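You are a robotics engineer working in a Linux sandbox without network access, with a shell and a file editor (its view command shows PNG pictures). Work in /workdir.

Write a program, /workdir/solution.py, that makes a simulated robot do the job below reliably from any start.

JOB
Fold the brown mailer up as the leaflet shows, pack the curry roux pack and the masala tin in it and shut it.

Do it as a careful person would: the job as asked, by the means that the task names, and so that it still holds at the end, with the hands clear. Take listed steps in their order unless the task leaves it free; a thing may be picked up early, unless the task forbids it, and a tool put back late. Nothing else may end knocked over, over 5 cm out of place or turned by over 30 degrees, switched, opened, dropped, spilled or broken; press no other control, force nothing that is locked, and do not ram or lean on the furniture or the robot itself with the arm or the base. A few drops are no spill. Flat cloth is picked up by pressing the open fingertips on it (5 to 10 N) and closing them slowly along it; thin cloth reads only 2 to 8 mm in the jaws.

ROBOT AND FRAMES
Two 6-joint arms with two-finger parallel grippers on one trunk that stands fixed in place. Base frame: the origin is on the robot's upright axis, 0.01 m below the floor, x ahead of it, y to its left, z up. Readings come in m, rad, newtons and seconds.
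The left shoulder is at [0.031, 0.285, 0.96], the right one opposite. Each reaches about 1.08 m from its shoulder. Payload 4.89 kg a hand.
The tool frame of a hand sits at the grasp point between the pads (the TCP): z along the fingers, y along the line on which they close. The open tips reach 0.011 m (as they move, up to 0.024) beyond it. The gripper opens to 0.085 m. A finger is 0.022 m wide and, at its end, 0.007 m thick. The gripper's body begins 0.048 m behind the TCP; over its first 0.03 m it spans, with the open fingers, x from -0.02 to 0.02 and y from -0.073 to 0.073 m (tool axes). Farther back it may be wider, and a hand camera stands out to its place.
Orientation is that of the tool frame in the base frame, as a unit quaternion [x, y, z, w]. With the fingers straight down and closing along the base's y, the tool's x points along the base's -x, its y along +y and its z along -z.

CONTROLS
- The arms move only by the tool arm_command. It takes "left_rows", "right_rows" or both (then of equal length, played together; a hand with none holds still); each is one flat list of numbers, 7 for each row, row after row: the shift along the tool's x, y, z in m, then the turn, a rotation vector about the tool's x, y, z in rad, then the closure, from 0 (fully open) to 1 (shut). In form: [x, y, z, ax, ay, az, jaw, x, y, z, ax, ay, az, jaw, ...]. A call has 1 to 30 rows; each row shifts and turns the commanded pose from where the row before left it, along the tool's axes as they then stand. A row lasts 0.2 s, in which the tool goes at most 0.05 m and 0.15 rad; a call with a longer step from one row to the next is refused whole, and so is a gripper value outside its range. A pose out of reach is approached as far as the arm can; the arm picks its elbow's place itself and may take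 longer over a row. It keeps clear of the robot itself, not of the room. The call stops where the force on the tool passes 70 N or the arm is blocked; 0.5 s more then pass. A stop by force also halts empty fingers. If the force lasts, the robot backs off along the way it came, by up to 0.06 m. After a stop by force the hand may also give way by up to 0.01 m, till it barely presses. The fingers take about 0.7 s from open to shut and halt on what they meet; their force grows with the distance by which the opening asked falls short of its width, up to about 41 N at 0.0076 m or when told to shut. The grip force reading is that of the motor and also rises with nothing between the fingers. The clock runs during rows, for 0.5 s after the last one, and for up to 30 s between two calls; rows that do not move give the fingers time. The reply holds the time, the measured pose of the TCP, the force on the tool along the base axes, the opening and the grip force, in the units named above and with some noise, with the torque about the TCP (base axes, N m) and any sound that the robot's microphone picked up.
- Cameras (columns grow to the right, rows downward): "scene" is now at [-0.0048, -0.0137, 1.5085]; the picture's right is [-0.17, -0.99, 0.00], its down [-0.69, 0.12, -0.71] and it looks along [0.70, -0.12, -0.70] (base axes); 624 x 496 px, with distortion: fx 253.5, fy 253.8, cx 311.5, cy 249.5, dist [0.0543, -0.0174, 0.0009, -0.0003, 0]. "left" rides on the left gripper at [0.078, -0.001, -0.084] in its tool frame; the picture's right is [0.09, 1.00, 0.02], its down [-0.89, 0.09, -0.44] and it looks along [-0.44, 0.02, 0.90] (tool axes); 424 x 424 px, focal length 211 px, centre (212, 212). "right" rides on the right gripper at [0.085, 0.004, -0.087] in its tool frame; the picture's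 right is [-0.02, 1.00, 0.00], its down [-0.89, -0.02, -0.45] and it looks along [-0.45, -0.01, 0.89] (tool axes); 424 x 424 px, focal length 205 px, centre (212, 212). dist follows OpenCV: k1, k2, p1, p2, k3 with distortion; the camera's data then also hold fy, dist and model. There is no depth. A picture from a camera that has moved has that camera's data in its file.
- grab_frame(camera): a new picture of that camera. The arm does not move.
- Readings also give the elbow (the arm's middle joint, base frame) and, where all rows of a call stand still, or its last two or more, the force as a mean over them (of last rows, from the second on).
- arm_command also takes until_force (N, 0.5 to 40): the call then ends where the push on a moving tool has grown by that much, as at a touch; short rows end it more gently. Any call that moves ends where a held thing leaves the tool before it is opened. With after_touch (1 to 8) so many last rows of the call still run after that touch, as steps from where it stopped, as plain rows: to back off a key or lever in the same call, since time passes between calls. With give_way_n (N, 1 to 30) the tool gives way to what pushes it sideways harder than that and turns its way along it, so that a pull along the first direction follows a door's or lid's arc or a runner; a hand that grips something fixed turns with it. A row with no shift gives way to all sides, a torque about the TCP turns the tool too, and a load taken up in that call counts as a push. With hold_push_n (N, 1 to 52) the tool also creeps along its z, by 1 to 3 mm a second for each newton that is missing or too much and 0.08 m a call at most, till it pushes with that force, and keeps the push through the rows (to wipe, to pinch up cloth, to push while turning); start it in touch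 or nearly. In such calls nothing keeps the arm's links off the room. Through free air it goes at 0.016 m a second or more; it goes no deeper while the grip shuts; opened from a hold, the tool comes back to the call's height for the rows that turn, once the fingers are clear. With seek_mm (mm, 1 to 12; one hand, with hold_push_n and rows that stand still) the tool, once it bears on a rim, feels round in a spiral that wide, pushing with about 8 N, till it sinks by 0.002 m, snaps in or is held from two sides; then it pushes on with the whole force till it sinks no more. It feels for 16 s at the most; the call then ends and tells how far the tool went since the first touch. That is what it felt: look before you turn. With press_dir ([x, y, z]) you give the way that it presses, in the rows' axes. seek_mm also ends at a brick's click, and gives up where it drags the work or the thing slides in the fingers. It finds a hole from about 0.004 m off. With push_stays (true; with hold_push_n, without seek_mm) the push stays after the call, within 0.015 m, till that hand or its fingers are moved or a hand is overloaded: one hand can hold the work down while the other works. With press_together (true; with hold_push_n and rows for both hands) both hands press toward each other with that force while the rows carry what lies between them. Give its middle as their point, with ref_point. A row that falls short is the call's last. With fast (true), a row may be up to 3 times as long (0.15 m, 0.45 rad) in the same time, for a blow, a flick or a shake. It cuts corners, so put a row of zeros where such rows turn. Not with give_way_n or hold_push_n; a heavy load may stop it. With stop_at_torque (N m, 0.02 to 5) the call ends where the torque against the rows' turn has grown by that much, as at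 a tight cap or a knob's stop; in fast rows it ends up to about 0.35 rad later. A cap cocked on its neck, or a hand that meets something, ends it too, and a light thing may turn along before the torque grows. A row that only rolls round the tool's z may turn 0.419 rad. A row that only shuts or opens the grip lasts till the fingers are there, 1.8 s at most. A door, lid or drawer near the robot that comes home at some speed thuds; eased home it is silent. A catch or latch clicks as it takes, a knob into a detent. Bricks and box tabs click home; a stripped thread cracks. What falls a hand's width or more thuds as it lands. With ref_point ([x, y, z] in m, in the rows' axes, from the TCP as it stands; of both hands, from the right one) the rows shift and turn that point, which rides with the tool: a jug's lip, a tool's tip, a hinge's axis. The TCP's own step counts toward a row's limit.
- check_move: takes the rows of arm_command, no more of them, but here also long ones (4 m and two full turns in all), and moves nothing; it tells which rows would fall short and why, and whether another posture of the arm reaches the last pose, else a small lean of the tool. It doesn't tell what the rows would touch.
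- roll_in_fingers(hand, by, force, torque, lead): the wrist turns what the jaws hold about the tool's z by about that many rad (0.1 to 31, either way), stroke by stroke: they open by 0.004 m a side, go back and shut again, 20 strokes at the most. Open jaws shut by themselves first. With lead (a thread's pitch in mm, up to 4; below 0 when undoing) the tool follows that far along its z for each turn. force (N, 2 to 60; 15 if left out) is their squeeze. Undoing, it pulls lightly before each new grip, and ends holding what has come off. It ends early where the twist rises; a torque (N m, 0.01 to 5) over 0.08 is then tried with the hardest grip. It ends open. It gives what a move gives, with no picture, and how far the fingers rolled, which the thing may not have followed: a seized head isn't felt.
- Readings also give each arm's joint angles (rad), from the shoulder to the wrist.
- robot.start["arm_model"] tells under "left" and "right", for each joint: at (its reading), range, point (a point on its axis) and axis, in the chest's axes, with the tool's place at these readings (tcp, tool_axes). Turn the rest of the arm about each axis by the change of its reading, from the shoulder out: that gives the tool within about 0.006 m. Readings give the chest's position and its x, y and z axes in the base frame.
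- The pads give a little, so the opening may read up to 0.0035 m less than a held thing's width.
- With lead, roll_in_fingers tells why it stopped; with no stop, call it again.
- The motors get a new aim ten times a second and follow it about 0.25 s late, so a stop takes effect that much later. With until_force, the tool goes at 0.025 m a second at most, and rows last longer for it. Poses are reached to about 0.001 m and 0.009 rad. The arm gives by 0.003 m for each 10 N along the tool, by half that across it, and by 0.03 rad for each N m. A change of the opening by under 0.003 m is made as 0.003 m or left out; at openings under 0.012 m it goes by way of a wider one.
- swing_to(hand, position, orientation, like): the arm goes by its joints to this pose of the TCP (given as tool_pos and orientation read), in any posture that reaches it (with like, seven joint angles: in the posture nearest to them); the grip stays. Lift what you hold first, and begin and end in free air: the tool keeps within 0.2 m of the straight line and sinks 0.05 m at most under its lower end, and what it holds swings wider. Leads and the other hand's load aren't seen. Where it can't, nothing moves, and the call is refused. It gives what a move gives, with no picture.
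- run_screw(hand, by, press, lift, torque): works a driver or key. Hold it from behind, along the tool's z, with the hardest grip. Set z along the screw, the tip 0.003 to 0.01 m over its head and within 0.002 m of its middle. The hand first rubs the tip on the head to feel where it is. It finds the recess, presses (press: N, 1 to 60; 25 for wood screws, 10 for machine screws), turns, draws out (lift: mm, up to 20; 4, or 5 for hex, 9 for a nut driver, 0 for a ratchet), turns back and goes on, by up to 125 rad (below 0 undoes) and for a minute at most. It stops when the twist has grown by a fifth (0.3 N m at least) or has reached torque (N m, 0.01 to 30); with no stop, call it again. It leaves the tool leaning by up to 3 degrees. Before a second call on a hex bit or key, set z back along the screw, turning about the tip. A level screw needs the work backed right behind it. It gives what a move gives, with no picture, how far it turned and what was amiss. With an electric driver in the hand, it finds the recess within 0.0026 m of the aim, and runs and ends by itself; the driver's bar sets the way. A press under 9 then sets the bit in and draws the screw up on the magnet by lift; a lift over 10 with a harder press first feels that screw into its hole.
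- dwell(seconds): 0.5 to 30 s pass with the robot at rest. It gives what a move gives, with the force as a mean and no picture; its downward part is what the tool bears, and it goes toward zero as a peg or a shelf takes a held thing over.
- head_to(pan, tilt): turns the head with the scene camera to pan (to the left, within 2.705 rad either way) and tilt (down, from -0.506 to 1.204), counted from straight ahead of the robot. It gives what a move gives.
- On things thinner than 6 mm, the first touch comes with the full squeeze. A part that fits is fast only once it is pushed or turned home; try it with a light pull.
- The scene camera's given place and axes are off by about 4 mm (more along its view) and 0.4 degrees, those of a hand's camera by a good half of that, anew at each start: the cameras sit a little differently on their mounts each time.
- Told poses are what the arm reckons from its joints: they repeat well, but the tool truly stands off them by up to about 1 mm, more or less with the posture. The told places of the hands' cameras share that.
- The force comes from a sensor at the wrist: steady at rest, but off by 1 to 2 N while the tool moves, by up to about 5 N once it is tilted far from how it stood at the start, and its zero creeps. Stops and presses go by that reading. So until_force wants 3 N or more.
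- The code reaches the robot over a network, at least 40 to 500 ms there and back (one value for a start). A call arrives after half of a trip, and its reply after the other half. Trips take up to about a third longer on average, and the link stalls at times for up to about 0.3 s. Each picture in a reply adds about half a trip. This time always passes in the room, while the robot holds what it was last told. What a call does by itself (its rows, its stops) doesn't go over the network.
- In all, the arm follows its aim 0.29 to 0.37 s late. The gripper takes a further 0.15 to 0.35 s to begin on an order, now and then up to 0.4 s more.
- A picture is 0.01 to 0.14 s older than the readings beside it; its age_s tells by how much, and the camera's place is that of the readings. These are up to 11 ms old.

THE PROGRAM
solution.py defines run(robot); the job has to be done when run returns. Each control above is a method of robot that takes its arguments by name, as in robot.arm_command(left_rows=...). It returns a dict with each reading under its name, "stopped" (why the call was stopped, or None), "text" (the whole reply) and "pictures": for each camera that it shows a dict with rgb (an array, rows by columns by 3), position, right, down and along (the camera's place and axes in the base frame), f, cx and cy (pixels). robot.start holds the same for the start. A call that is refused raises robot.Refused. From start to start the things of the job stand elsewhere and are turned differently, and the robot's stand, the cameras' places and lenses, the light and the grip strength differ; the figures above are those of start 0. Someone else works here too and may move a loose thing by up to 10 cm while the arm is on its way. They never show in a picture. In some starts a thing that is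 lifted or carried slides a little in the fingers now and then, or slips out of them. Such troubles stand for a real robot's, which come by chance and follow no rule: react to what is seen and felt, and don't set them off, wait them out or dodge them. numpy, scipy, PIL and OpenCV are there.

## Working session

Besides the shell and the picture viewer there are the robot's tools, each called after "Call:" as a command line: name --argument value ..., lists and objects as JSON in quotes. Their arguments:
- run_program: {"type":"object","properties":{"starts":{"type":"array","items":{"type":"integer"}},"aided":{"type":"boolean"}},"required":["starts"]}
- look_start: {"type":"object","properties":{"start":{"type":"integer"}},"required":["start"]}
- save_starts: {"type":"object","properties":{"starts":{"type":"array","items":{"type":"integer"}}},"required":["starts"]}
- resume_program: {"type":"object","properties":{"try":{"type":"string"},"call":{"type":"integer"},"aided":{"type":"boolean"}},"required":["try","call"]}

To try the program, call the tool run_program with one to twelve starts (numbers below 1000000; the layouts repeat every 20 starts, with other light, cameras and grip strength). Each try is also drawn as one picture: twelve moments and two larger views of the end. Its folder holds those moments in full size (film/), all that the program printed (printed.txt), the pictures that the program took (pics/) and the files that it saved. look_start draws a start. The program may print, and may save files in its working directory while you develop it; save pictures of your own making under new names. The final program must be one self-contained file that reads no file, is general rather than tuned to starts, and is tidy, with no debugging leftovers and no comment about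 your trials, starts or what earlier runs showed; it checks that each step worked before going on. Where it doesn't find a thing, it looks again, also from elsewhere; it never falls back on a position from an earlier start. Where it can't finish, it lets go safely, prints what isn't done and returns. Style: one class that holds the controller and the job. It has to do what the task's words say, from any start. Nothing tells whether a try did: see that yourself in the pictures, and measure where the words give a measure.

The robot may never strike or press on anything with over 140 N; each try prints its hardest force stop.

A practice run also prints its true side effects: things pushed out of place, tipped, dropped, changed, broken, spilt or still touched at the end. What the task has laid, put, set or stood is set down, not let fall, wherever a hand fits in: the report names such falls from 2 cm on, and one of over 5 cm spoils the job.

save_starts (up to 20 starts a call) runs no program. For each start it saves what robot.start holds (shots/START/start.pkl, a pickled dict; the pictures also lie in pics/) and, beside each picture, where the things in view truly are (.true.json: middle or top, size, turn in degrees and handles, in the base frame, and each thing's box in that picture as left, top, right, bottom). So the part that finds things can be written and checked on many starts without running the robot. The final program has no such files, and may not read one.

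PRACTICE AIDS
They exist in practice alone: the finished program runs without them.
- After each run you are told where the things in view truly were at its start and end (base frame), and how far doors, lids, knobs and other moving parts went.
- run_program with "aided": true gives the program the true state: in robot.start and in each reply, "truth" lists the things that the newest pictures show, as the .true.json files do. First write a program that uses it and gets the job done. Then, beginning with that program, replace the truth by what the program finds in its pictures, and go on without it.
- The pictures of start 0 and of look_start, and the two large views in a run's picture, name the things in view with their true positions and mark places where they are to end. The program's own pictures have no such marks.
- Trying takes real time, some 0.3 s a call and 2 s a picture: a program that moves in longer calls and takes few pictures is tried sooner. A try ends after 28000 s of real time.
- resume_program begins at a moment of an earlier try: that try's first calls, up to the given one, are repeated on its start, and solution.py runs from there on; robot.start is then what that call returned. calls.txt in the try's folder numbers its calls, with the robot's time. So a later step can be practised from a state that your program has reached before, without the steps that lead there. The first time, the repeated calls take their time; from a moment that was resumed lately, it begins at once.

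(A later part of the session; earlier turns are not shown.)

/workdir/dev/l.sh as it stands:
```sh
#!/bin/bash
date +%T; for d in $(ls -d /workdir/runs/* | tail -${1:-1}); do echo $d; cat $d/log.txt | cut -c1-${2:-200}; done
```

```bash
cd /workdir && dev/l.sh | grep -v astray
```

```text
13:38:43
/workdir/runs/022_start7
    frame [752.6  76.5 741. ] -85.84992067639357
    shove left [-97.4 -75.6  -0. ] [-2.9  2.   7.7]
[13.9] 1 shoved:  | [-5.2 12.2  1. ] yaw 4 tilt 0 Fl [ 0.2  0.2 -0.6] Fr [ 0.4 -0.3 -0.8] gaps 0.0 0.0
[47.7] 2 front over: F=149 lfe=-36 rfe=-36 | [-1.   2.9  1. ] yaw -1 tilt 0 Fl [ 0.8 -0.1 10.8] Fr [ 0.1 -3.3 30. ] gaps 0.0 0.0
[54.4] 3 front rest: F=89 lfe=-18 rfe=-18 | [-1.   2.9  1. ] yaw -1 tilt 0 Fl [0.3 1.5 0.3] Fr [-0.1 -3.2 30.7] gaps 0.0 0.0
    carried [-0.5  0.4  0. ] 2.9
[76.5] 4 carried:  | [-2.8  0.1  1. ] yaw 0 tilt 0 Fl [ 0.1 -0.3 -0.6] Fr [-0.3  0.  -0.1] gaps 0.0 50.4
[124.5] 5 back over: F=80 B=152 lbe=-42 rbe=-42 lid=-2 tuck=1 | [-0.4 -0.3  1. ] yaw 0 tilt 0 Fl [-0.2  0.2 11.5] Fr [-2.9  7.9 29.8] gaps 0.0 0.0
[163.5] 6 ear over: F=90 B=78 rbe=157 lid=0 | [-1.3  0.6  1. ] yaw 0 tilt 0 Fl [-0.3 -0.4 -0.7] Fr [-1.3  0.1  4.8] gaps 0.0 3.2
[190.3] 7 ear over: rfe=168 lbe=-22 rbe=94 | [-1.3 -0.4  1. ] yaw 0 tilt 0 Fl [-0.7  1.  -0.6] Fr [-2.7 -0.8  4.6] gaps 0.0 2.9
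[224.7] 8 ear over: rfe=100 lbe=160 lw=-2 | [ 1.  -0.3  1. ] yaw 0 tilt 0 Fl [ 1.  -0.2  4.9] Fr [-1.2 -1.5 -2.7] gaps 3.2 0.0
[250.5] 9 ear over: lfe=166 lbe=96 | [ 1.  -1.3  1. ] yaw 0 tilt 0 Fl [-0.6 -0.6  4.5] Fr [-2.   0.3 -2.3] gaps 2.9 0.0
[288.3] 10 outer up: B=91 lfe=99 lbe=89 LO=86 LT=6 LI=5 lid=1 | [-0.  -1.3  1. ] yaw 0 tilt 0 Fl [-0.9 -0.5  4.5] Fr [-1.1  0.7  0.5] gaps 2.9 0.0
[302.8] 11 rim set: lbe=90 LO=89 LT=79 LI=6 lid=3 | [5.  1.7 1. ] yaw -3 tilt 0 Fl [7.8 0.6 4.5] Fr [-11.7   0.1  12.2] gaps 3.5 0.0
[308.8] 12 inner level: F=91 LO=82 LT=88 RO=1 lid=2 | [7.  0.7 3. ] yaw -5 tilt 1 Fl [ 3.9 -2.6  4.6] Fr [-3.2  0.1  3. ] gaps 4.5 65.9
[312.2] 13 inner down: B=84 lfe=97 lbe=88 LO=83 LT=53 LI=76 lid=18 | [8.  0.7 1. ] yaw -4 tilt 0 Fl [ 4.5 -2.7  1.7] Fr [ 1.7 -2.5 41.7] gaps 4.0 37.6
[316.6] 14 pinched: F=89 B=74 lfe=90 lbe=90 LO=90 LT=57 LI=122 lid=14 | [4.  4.7 1. ] yaw -3 tilt 0 Fl [-0.9  5.7  2.2] Fr [ 6.3 -0.4 25.5] gaps 3.2 9.6
[319.8] 15 side done: lbe=86 LO=52 LT=46 LI=65 | [ 2.  -0.3  1. ] yaw 0 tilt 0 Fl [ 0.9 -0.3  2.7] Fr [-0.1  0.6  0.2] gaps 2.9 30.1
[363.3] 16 outer up: RO=86 RT=6 RI=6 rw=84 | [-0.2  0.2  1. ] yaw 0 tilt 0 Fl [ 2.9 -0.6 -1.4] Fr [-1.7  0.9  7.5] gaps 0.0 3.2
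[377.8] 17 rim set: rbe=98 RO=89 RT=77 RI=21 rw=46 | [-0.2 -0.8  1. ] yaw 0 tilt 0 Fl [0.3 1.1 9.1] Fr [-2.2  0.2  6.4] gaps 0.0 2.9
[383.8] 18 inner level: rbe=94 RO=84 RT=75 RI=17 | [-0.2 -0.8  1. ] yaw 0 tilt 0 Fl [-0.   0.4  0.9] Fr [-2.3  0.5  7.1] gaps 66.4 2.9
[387.8] 19 inner down: rfe=95 rbe=89 RO=88 RT=64 RI=84 | [-0.2 -0.8  1. ] yaw -1 tilt 0 Fl [-0.5 -0.4  1.1] Fr [-1.4  0.4  7.2] gaps 35.5 2.9
[391.8] 20 pinched: rfe=90 rbe=90 RO=90 RT=58 RI=121 | [ 0.8 -0.8  1. ] yaw -1 tilt 0 Fl [2.5 0.7 2.5] Fr [-0.9  0.7  6.8] gaps 9.1 2.9
[394.0] 21 side done: rbe=85 RO=52 RT=43 RI=66 | [ 0.8 -0.8  1. ] yaw -1 tilt 0 Fl [ 0.1  0.2 -0.8] Fr [-1.2  0.6  7.5] gaps 30.4 2.9
[396.4] 22 box: lid=13 | [0.8 1.2 1. ] yaw 0 tilt 0 Fl [ 0.2 -0.1 -0.6] Fr [-0.6 -0.  -0.7] gaps 30.4 40.0
```

```bash
cd /workdir && cat dev/p_0head.py dev/p_1ctl.py
```

```text
"""Fold a roll-end mailer, pack a roux pack and a tin in it, and shut it.

Lengths are in mm and angles in degrees.  Work is planned in the mailer's
frame: U along its length, V toward its lid, W up, origin on the table under the
middle of its floor.
"""
import cv2
import numpy as np
from scipy.spatial.transform import Rotation

U, V, W = np.eye(3)
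HANDS = ("left", "right")
SIDE = {"left": 1, "right": -1}
OTHER = {"left": "right", "right": "left"}

CARD = 3.0
WALL_V, EAR_U, SIDE_U, WING_U = 51.6, 89.9, 93.2, 82.0
HEIGHT, RIM, INNER, LID, TUCK = 63.0, 6.8, 61.5, 99.6, 57.0
MIDDLE = 40 * V
REACH = 920.0


class Trouble(Exception):
    """A step did not come out as it should."""


def sin(angle):
    return np.sin(np.radians(angle))


def cos(angle):
    return np.cos(np.radians(angle))


def vec(*values):
    return np.array(values, float)


def unit(v):
    return np.asarray(v, float) / np.linalg.norm(v)


def heading(v):
    return np.degrees(np.arctan2(v[1], v[0]))


def wrap(angle, period=360):
    return (angle + period / 2) % period - period / 2


def turn(axis, angle):
    return Rotation.from_rotvec(unit(axis) * np.radians(angle)).as_matrix()


def tool(camera, *leans):
    """Fingers down with the camera toward `camera`, then each (way, angle) leans the wrist that way."""
    x = unit(camera)
    axes = np.c_[x, np.cross(-W, x), -W]
    for way, angle in leans:
        axes = turn(np.cross(W, way), angle) @ axes
    return axes


def stretch(hand, points):
    """How far out, seen from above, points of the base frame are for this arm."""
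    return np.hypot(points[..., 0] - 60, points[..., 1] - 420 * SIDE[hand])


def reach(gap):
    """How far the fingertips stand beyond the TCP at this opening."""
    return np.sqrt(57.5 ** 2 - (gap / 2 - 5.5) ** 2) - 33.5


def tips(point, axes, gap=0.0, at=(0, 0)):
    """The waypoint that puts the place `at` (tool x, y) of the fingertips' end on `point`."""
    return point - axes @ vec(*at, reach(gap)), axes, gap


def against(point, normal, axes, gap=0.0):
    """The waypoint at which the fingertips just meet the face that has this point and normal."""
    half = np.abs(normal @ axes)[:2] @ (11, gap / 2 + 6)
    return tips(point + half * normal, axes, gap)


def swung(hinge, flat, up, angle, radius):
    """Point and normal of a flap's outer face, folded by `angle` from `flat` toward `up`."""
    normal = flat * sin(angle) - up * cos(angle)
    return hinge + radius * (flat * cos(angle) + up * sin(angle)) + CARD / 2 * normal, normal


class Packer:
    """The controller of both arms and the job."""

    def __init__(self, robot):
        self.robot = robot
        self.state = robot.start
        self.origin, self.axes = np.zeros(3), np.eye(3)
        self.gap = {hand: min(85.0, self.opening(hand)) for hand in HANDS}
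        self.aim = {hand: self.measured(hand) for hand in HANDS}
        self.heard = ""
        self.pressing = set()
        self.flat = True
        self.holder = None

    # ------------------------------------------------------------------ arms

    def measured(self, hand):
        """The TCP's position and axes in the base frame."""
        return (1000 * np.array(self.state[hand + "_tool_pos"]),
                Rotation.from_quat(self.state[hand + "_orientation"]).as_matrix())

    def local(self, point, axes):
        return (point - self.origin) @ self.axes, self.axes.T @ axes

    def place(self, hand):
        return self.local(*self.measured(hand))[0]

    def aimed(self, hand):
        """The hand's last waypoint: position, axes and opening."""
        return (*self.local(*self.aim[hand]), self.gap[hand])

    def force(self, hand):
        return np.array(self.state[hand + "_contact_force"]) @ self.axes

    def opening(self, hand):
        return 1000 * self.state[hand + "_opening"]

    def move(self, paths, step=40.0, **options):
        """Take hands through waypoints (position, axes, opening); False if the robot stopped early."""
        tracks = {hand: [self.aimed(hand)] for hand in paths}
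        for k in range(max(map(len, paths.values()))):
            legs = {}
            for hand, path in paths.items():
                (p0, r0, g0), (p1, r1, g1) = tracks[hand][-1], path[min(k, len(path) - 1)]
                legs[hand] = p0, r0, g0, p1 - p0, Rotation.from_matrix(r0.T @ r1).as_rotvec(), g1 - g0
            count = 1 + int(max(max(np.linalg.norm(leg[3]) / step, np.linalg.norm(leg[4]) / 0.145)
                                for leg in legs.values()))
            for hand, (p0, r0, g0, shift, swing, widen) in legs.items():
                tracks[hand] += [(p0 + t * shift, r0 @ Rotation.from_rotvec(t * swing).as_matrix(), g0 + t * widen)
                                 for t in np.arange(1, count + 1) / count]
        for first in range(0, len(tracks[hand]) - 1, 30):
            parts = {hand: track[first:first + 31] for hand, track in tracks.items()}
            rows = {hand + "_rows": [float(x) for (p0, r0, _), (p1, r1, gap) in zip(part, part[1:])
                                     for x in (*(p1 - p0) @ r0 / 1000, *Rotation.from_matrix(r0.T @ r1).as_rotvec(),
                                               np.clip(1 - gap / 85, 0, 1))]
                    for hand, part in parts.items()}
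            self.state = self.robot.arm_command(**rows, **options)
            self.heard += self.state["text"]
            short = self.state["stopped"] or "out of reach" in self.state["text"]
            for hand, part in parts.items():
                point, axes, self.gap[hand] = part[-1]
                self.aim[hand] = self.origin + self.axes @ point, self.axes @ axes
                if short or "hold_push_n" in options:
                    self.aim[hand] = self.measured(hand)
            if short:
                return False
        return True

    def go(self, hand, *path, **options):
        return self.move({hand: path}, **options)

    def shifted(self, hand, shift, gap=None):
        point, axes, now = self.aimed(hand)
        return point + shift, axes, now if gap is None else gap

    def feel(self, hand):
        """The force on a hand at rest."""
        self.go(hand, *[self.aimed(hand)] * 3)
        return self.force(hand)

    def press(self, hand, newtons):
        """Bear down on what lies just under the fingertips, and keep that up."""
        down = (-self.aim[hand][1][2]).tolist()
        self.go(hand, *[self.aimed(hand)] * 9, hold_push_n=newtons, push_stays=True, press_dir=down)
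        self.pressing.add(hand)

    def wait(self, seconds):
        self.state = self.robot.dwell(seconds=seconds)
        self.heard += self.state["text"]

    def travel(self, goals, height=120.0):
        """Take hands through free air to waypoints: up to a clear height, across, and down."""
        bearing = self.pressing & set(goals)
        if bearing:
            self.move({hand: [self.shifted(hand, 30 * W)] * 2 for hand in bearing}, step=12)
            self.aim.update({hand: self.measured(hand) for hand in bearing})
            self.pressing -= bearing
        paths = {}
        for hand, (point, axes, gap) in goals.items():
            rise, drop = max(0.0, height - self.aimed(hand)[0][2]), max(0.0, height - point[2])
            start = self.shifted(hand, rise * W)
            first, last = (wrap(heading(self.axes @ r[:, 0]) - 180 + 20 * SIDE[hand]) for r in (start[1], axes))
            halfway = (start[0] + point + drop * W) / 2, turn(W, (last - first) / 2) @ start[1], gap
            paths[hand] = [start, halfway, (point + drop * W, axes, gap),
                           (point + min(drop, 10) * W, axes, gap), goals[hand], goals[hand]]
        self.move(paths)
        self.aim.update({hand: self.measured(hand) for hand in goals})
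        astray = {hand: [goal] for hand, goal in goals.items() if np.linalg.norm(self.place(hand) - goal[0]) > 1}
        if astray:
            self.note("astray", {hand: self.place(hand) - goals[hand][0] for hand in astray})
            self.move(astray)
```

```bash
cd /workdir && cat dev/p_3fold.py dev/p_9tail.py dev/harness.py dev/build.py
```

```text
    # --------------------------------------------------------------- folding

    def inset(self, points):
        """How far points of the base frame lie behind the table's near edge."""
        return (points - self.edge[0]) @ self.edge[1]

    def pin(self, hand, point, lean=15):
        """Shut fingertips just over this point of the base frame."""
        out = SIDE[hand] * V
        back = np.interp(stretch(hand, point), (REACH - 20, REACH + 50), (0, 20))
        point, axes = self.local(point + 4 * W, tool(out, (out, lean), (-U, back)))
        return against(point, W, axes)

    def parked(self, hand):
        return self.pin(hand, self.spot * (1, 1, 0) + 280 * SIDE[hand] * V + (self.origin[2] + 160) * W)

    def shove(self, shift):
        """Slide the flat blank under a fingertip without turning it."""
        start = self.origin + self.axes @ MIDDLE + CARD * W - 30 * U
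        hand = "left" if start[1] > 0 else "right"
        shift = shift * min(1, 130 / np.linalg.norm(shift))
        self.travel({hand: self.pin(hand, start), OTHER[hand]: self.parked(OTHER[hand])})
        self.press(hand, 15)
        self.go(hand, self.shifted(hand, 1.15 * shift @ self.axes), step=14, hold_push_n=15, push_stays=True)
        self.note("shove", hand, shift, self.force(hand))
        self.travel({hand: self.shifted(hand, 130 * W)})
        self.origin = self.origin + shift
        self.check("shoved")

    def spin(self, angle):
        """Pin the flat blank's middle with one hand and push it round by an edge with the other, for one stroke."""
        middle, sense = self.origin + self.axes @ MIDDLE, np.sign(angle)
        angles = np.linspace(0, angle + 4 * sense, 3 + int(abs(angle) / 4))
        strokes = []
        for spot in vec((195, -72, 0), (-195, 72, 0), (103, 232, 0), (145, 132, 0)) * (sense, 1, 1):
            track = np.array([middle + turn(W, a) @ self.axes @ (spot - MIDDLE) for a in angles])
            inset = self.inset(track)
            snags = (np.minimum.accumulate(inset) < 10) & (np.gradient(inset) > 0) & (inset > -30)
            for hand in HANDS:
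                count = np.cumprod(~snags & (stretch(hand, track) < REACH - 20)
                                   & (SIDE[hand] * (track - middle)[:, 1] > 50)).sum()
                strokes.append((count, hand, track[:count]))
        count, hand, track = max(strokes, key=lambda stroke: stroke[0])
        if count < 3:
            raise Trouble("the blank cannot be turned")
        self.note("spin", hand, self.local(track[0], np.eye(3))[0], angles[count - 1] - 4 * sense)
        self.travel({hand: self.pin(hand, track[0], 0), OTHER[hand]: self.pin(OTHER[hand], middle + CARD * W, 20)})
        self.press(OTHER[hand], 8)
        self.go(hand, self.shifted(hand, -12 * W), step=1, until_force=3)
        self.note("touch", self.place(hand), self.force(hand))
        self.go(hand, *[self.shifted(hand, (point - track[0]) @ self.axes - 2.5 * W) for point in track], step=6)
        self.note("end", self.place(hand), self.force(hand), self.force(OTHER[hand]))
        self.travel({hand: self.shifted(hand, 130 * W) for hand in HANDS})
        self.axes = turn(W, angles[count - 1] - 4 * sense) @ self.axes
        self.origin = middle - self.axes @ MIDDLE
        self.check("spun")

    def carry(self, shift, angle):
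        """Take the mailer by its standing front wall and slide it round."""
        middle = self.origin + self.axes @ MIDDLE
        shares = np.linspace(0, 1, 3 + int(abs(angle) / 6))
        camera = max(U, -U, key=lambda way: -(turn(W, angle / 2) @ self.axes @ way)[0])
        frames = [(middle + t * shift - axes @ MIDDLE, axes) for t in shares for axes in [turn(W, t * angle) @ self.axes]]
        spot = vec(-35, -WALL_V, 38)
        self.travel({"right": tips(spot - 5 * V, tool(camera), 50), "left": self.parked("left")})
        grip = tips(spot, tool(camera))
        self.go("right", grip, grip, grip)
        self.go("right", *[(*self.local(origin + axes @ grip[0], axes @ grip[1]), 0) for origin, axes in frames], step=15)
        self.origin, self.axes = frames[-1]
        self.note("carried", self.force("right"), self.opening("right"))
        self.go("right", self.shifted("right", 0, 50), self.shifted("right", 80 * W, 50))
        self.check("carried")

    def bring(self, way, inset, slack):
        """Turn the blank until `way` points at the robot, with its floor's middle this far behind the table's edge."""
        for _ in range(14):
            angle = wrap(180 - heading(self.axes @ way))
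            shift = (self.spot + (inset - self.inset(self.spot) - MIDDLE @ way) * U - self.origin - self.axes @ MIDDLE) * (1, 1, 0)
            if abs(angle) < slack and abs(shift[0]) < slack + 4 and abs(shift[1]) < 40:
                return
            if not self.flat:
                self.carry(shift, angle)
            elif np.linalg.norm(shift) > 40 or abs(angle) < slack:
                self.shove(shift)
            else:
                self.spin(angle)
            self.locate()
        raise Trouble("the blank would not slide into place")

    def hold_pose(self, hand, across, along=0.0, lean=25, near=V):
        """Shut fingertips just over the card, `across` toward the hand's own side and `along` toward the robot."""
        out = SIDE[hand] * np.cross(near, W)
        return against(across * out + along * near + (CARD + 3) * W, W, tool(out, (out, lean)))

    def under(self, near, length, angle):
        """The left fingertips beneath a wall that points at the robot and is folded up by `angle`."""
        left = np.cross(near, W)
        across = 45 if length < HEIGHT else np.interp(angle, (90, 130), (10, -45))
        hinge = WALL_V * near + across * left + CARD / 2 * W
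        axes = tool(near, (near, np.interp(angle, (60, 150), (38, 0))), (left, np.interp(angle, (50, 90), (0, 20))))
        if angle < 52:
            return tips(swung(hinge, near, W, angle, length - 2)[0] + 20 * axes[:, 2], axes, at=(-11, 0))
        radius = min(length - 11, np.interp(angle, (90, 128, 158), (196, 56, 44)))
        return against(*swung(hinge, near, W, angle, radius), axes)

    def lift_flap(self, near, length, angle, along):
        """Hold the floor down and fold the wall that hangs over the table's edge up from below."""
        start = self.under(near, length, -2)
        self.travel({"right": self.hold_pose("right", 0, along, near=near), "left": (start[0] + 35 * near, *start[1:])})
        self.press("right", 30)
        self.go("left", (start[0] + 8 * near, *start[1:]))
        self.sweep(near, length, -2, angle)

    def sweep(self, near, length, first, last):
        self.go("left", *[self.under(near, length, a) for a in np.linspace(first, last, 2 + abs(last - first) // 5)])

    def raise_front(self):
        self.bring(-V, 55, 9)
        self.lift_flap(-V, HEIGHT - 1, 158, -40)
        self.flat = False
        self.wait(15)
        self.check("front over", ("left",))
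        self.sweep(-V, HEIGHT - 1, 158, 70)
        self.go("left", self.shifted("left", -15 * V))
        self.check("front rest", ("left",))

    def raise_back(self):
        length = HEIGHT + LID + TUCK
        self.bring(V, 125, 4)
        self.lift_flap(V, length, 90, -8)
        self.sweep(V, length, 90, 25)
        self.travel({"right": self.hold_pose("right", 145, 10, 42)}, height=50)
        self.press("right", 30)
        self.sweep(V, length, 25, 158)
        self.wait(15)
        self.check("back over")
        self.sweep(V, length, 158, 70)
        self.go("left", self.shifted("left", 200 * U + 30 * W))

    def front_grip(self, hand, tilt=0.0, gap=0.0, up=0.0):
        """The fingers astride the front wall, with the box tipped back by `tilt`."""
        out, pivot, swing = SIDE[hand] * U, WALL_V * V, turn(U, -tilt)
        point = pivot + swing @ (45 * out - 2 * WALL_V * V + (36 + up) * W)
        return (*tips(point, swing @ tool(out, (out, 15)))[:2], gap)

    def hold_front(self, hand):
        """Hand the box over to this hand, which holds it by its front wall."""
        other = OTHER[hand]
        out = SIDE[other] * U
        self.let_go()
        self.travel({hand: self.front_grip(hand, gap=55, up=60), other: (190 * out - 30 * V + 120 * W, tool(out, (out, 35)), 0)})
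        self.locate()
        self.go(hand, *[self.front_grip(hand, gap=gap) for gap in (55, 25, 0, 0)], self.front_grip(hand, up=-3))
        self.holder = hand

    def let_go(self):
        if self.holder:
            self.go(self.holder, *[self.front_grip(self.holder, gap=gap, up=up) for gap, up in ((0, 0), (40, 0), (40, 70))])
            self.holder = None

    def fold_ear(self, hand, end):
        """Push an ear round by its lower corner, so that its wall does not tip in instead."""
        out = SIDE[hand] * U

        def behind(angle):
            height, radius, lean = (np.interp(angle, (0, 45, 90, 170), values) for values in
                                    ((13, 16, 20, 22), (35, 38, 35, 38), (10, 2, -6, -17)))
            hinge = EAR_U * out + end * (WALL_V + height / 20) * V + height * W
            return against(*swung(hinge, out, -end * V, angle, radius), tool(out - end * V, (out, 38), (end * V, lean)))

        start = behind(-50)
        self.travel({hand: (start[0] + 60 * out, *start[1:])}, height=70)
        self.go(hand, *map(behind, np.linspace(-50, 168, 28)))
        self.wait(10)
        self.check("ear over", (hand,))
        self.go(hand, *map(behind, np.linspace(168, 60, 9)))
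        self.go(hand, self.shifted(hand, 50 * out))

    def fold_ears(self, hand):
        self.hold_front(OTHER[hand])
        for end in (1, -1):
            self.fold_ear(hand, end)

    def roll_side(self, hand):
        """Stand a side wall up, roll its inner wall over the ears and pinch it until the tab clicks in."""
        holder, out = OTHER[hand], SIDE[hand] * U
        foot, top = SIDE_U * out + CARD / 2 * W, (SIDE_U - 5) * out + (HEIGHT + 2) * W

        def inner_finger(point, gap=0.0):
            roll = np.interp(point @ out, (100, 220), (0, 0.3))
            return tips(point, tool(roll * out - V), gap, at=(0, SIDE[hand] * (gap / 2 + 3)))

        def edge(angle):
            return swung(foot, out, W, angle, HEIGHT + RIM + INNER - 1)[0]

        def beneath(angle):
            axes = tool(out, (out, 33))
            return tips(edge(angle) - 32 * V + 21 * axes[:, 2] + np.interp(angle, (14, 25), (6, 0)) * out, axes, at=(-11, 0))

        def behind(angle, across=40):
            return against(*swung(across * out + WALL_V * V, V, W, angle, 150), tool(out, (out, 25), (V, 25)))

        if self.holder != holder:
            self.hold_front(holder)
        start = beneath(14)
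        self.travel({hand: (start[0] + 35 * out, *start[1:])}, height=70)
        self.go(holder, *[self.front_grip(holder, a) for a in np.linspace(0, 22, 7)])
        self.go(hand, start, step=8)
        self.move({hand: [beneath(a) for a in np.linspace(14, 20, 8)],
                   holder: [self.front_grip(holder, a) for a in np.linspace(22, 0, 7)] + [self.front_grip(holder, up=-4)]})
        self.go(hand, *map(beneath, np.linspace(20, 80, 13)), *map(beneath, np.linspace(80, 25, 7)))
        self.go(hand, self.shifted(hand, 30 * out), behind(60, 200))
        self.go(hand, *map(behind, (60, 70, 80, 90, 97, 97, 80, 70)), behind(70, 200), step=20)
        self.go(hand, inner_finger(edge(25) + 40 * out + 20 * W), inner_finger(edge(25) + 30 * out - 17 * W))
        self.go(hand, *[inner_finger(edge(a) + 6 * out - 17 * W) for a in np.linspace(25, 90, 14)], step=12)
        self.check("outer up", (hand,))
        self.go(hand, *[inner_finger(swung(foot + HEIGHT * W, W, -out, a, radius)[0] + 2 * out) for a, radius in
                        ((15, 40), (28, 29), (40, 23), (60, 21), (80, 20), (104, 20))], step=3)
        self.wait(8)
        self.check("rim set", (hand,))
        self.go(hand, inner_finger(swung(top, W, -out, 87, 48)[0]), step=4)
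        self.go(hand, *[inner_finger(swung(top, W, -out, 85, 48)[0], gap) for gap in np.linspace(0, 66, 12)])
        self.check("inner level", (hand,))
        self.go(hand, *[inner_finger(swung(top, W, -out, a, 48)[0], gap)
                        for a, gap in ((105, 62), (120, 54), (135, 44), (145, 36))], step=4)
        self.check("inner down", (hand,))
        self.go(hand, tips((SIDE_U - RIM / 2) * out + 24 * W, tool(-V), 10), step=2)
        self.go(hand, self.shifted(hand, 0, 0))
        self.check("pinched", (hand,))
        if getattr(self, "STOP", 0): return
        self.go(hand, self.shifted(hand, 0, 30), self.shifted(hand, 70 * W, 30))
        self.check("side done", (hand,))

def run(robot):
    Packer(robot).run()

np.set_printoptions(precision=1, suppress=True, linewidth=200)
SHORT={'front wall':'F','back wall':'B','left front ear':'lfe','right front ear':'rfe','left back ear':'lbe','right back ear':'rbe','left outer wall':'LO','left wall top':'LT','left inner wall':'LI','right outer wall':'RO','right wall top':'RT','right inner wall':'RI','lid':'lid','left lid wing':'lw','right lid wing':'rw','tuck flap':'tuck'}
class Dev(Packer):
    quiet=False
    def __init__(s,robot):
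        s.mock=type(robot).__name__=='Mock'; s.f=None if s.mock else open('log.txt','w'); s.n=0; s.seen={}
        if 'left_tool_pos' not in robot.start: robot.start.update(robot.dwell(seconds=.5))
        super().__init__(robot); s.az=20; s.el=30
    def note(s,*a):
        if not s.quiet: print('   ',*a,file=s.f,flush=True)
    def move(s,paths,**k):
        ok=super().move(paths,**k)
        extra=[l[:110] for l in s.state['text'].split('\n') if l and not l.startswith(('t:','left_','right_','chest','head','left joints','right joints','stops so far')) and 'as much as was asked' not in l]
        if extra: s.note('t',s.state['t'],'TEXT',extra)
        return ok
    def truth(s,cams=('left','right')):
        T={}; s.last_pics={}
        for c in cams:
            got=s.robot.grab_frame(camera=c); s.last_pics.update(got['pictures'])
            for t in got.get('truth',[]): T[t['name'].replace('brown mailer ','')]=t
        return T
    def check(s,tag,cams=('left','right'),snap=True):
        T=s.T=s.truth(cams); m=T.get('brown mailer'); s.Tt=s.state['t']
        if s.quiet: s.robot.report(); return
        if not s.mock:
            import pickle; s.n+=1; tag=f'{s.n} {tag}'
            pickle.dump(dict(tag=tag,pics=s.last_pics,truth=T,state={k:v for k,v in s.state.items() if k not in('pictures','truth')},origin=s.origin,axes=s.axes),open(f'chk_{s.n:03d}.pkl','wb'))
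        ch=' '.join(f"{v}={T[k]['now']:.0f}" for k,v in SHORT.items() if k in T and abs(T[k]['now']-s.seen.get(k,0))>.9)
        s.seen.update({k:T[k]['now'] for k in SHORT if k in T and abs(T[k]['now']-s.seen.get(k,0))>.9})
        print(f"[{s.state['t']}] {tag}:",ch,'|',*([(np.array(m['centre'])*1000-s.origin)@s.axes,'yaw',round(wrap(m['yaw']-heading(s.axes[:,0]))),'tilt',m['tilt']] if m else []),'Fl',s.force('left'),'Fr',s.force('right'),'gaps %.1f %.1f'%(s.opening('left'),s.opening('right')),file=s.f,flush=True)
        if s.mock:
            print('       ',s.robot.report())
            if snap: s.robot.snap(tag,s.az,s.el)
    def true_locate(s,*a,**k):
        T=s.T if getattr(s,'Tt',None)==s.state['t'] else s.truth()
        if 'brown mailer' not in T: T.update(s.truth(('scene',)))
        P={'brown mailer':(0,0),'front wall':(0,-51.6),'back wall':(0,51.6),'left outer wall':(-93.2,0),'right outer wall':(93.2,0)}
        for n,sg in(('left',-1),('right',1)):
            if n+' outer wall' in T: P[n+' wall top']=((93.2+63*cos(T[n+' outer wall']['now']))*sg,0)
        P={k:v for k,v in P.items() if k in T}
        if len(P)<3:
            s.note('LITTLE TRUTH')
            if 'brown mailer' in T:
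                m=T['brown mailer']; s.origin=vec(m['centre'][0]*1000,m['centre'][1]*1000,s.origin[2] or m['foot_top_z'][0]*1000); s.axes=turn(W,m['yaw'])
            return
        a=np.array([complex(*P[k]) for k in P]); b=np.array([complex(*T[k].get('pivot',T[k]['centre'])[:2])*1000 for k in P])
        z=np.sum((b-b.mean())*np.conj(a-a.mean())); z/=abs(z); c=b.mean()-z*a.mean()
        s.origin=np.array([c.real,c.imag,s.origin[2] or T['brown mailer']['foot_top_z'][0]*1000]); s.axes=turn(W,np.degrees(np.angle(z)))
class Aided(Dev):
    locate=Dev.true_locate
    def setup(s):
        s.locate(); s.note('frame',s.origin,heading(s.axes[:,0]))
        E={753:((572,670),(622,-520)),781:((620,550),(640,-630)),859:((700,590),(680,-600)),882:((700,530),(605,-650))}
        a,b=[vec(*p,0) for p in E[min(E,key=lambda k:abs(k-s.origin[0]))]]; n=unit(np.cross(a-b,W)); s.edge=(a+(b-a)*a[1]/(a-b)[1],n)
        s.spot=s.edge[0]+90*n+0*V
    def resume(s,z=735.,**gaps):
        s.origin=z*W; s.locate(); s.flat=False; s.edge=(s.origin-125*U,U); s.spot=s.edge[0]+90*U; s.note('frame',s.origin,heading(s.axes[:,0]))
        for h in HANDS: s.gap[h]=gaps.get(h,0. if s.opening(h)<10 else s.gap[h])
"""build.py final | build.py Class 'code using s'"""
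import sys,glob
def parts(): return ''.join(open(f).read() for f in sorted(glob.glob('/workdir/dev/p_*.py')))
if __name__=='__main__':
    src=parts()
    if sys.argv[1]!='final':
        src+=open('/workdir/dev/harness.py').read()+f'\ndef run(robot):\n    s={sys.argv[1]}(robot)\n'+''.join('    '+l+'\n' for l in sys.argv[2].split('\n'))
    compile(src,'solution.py','exec'); open('/workdir/solution.py','w').write(src)
```

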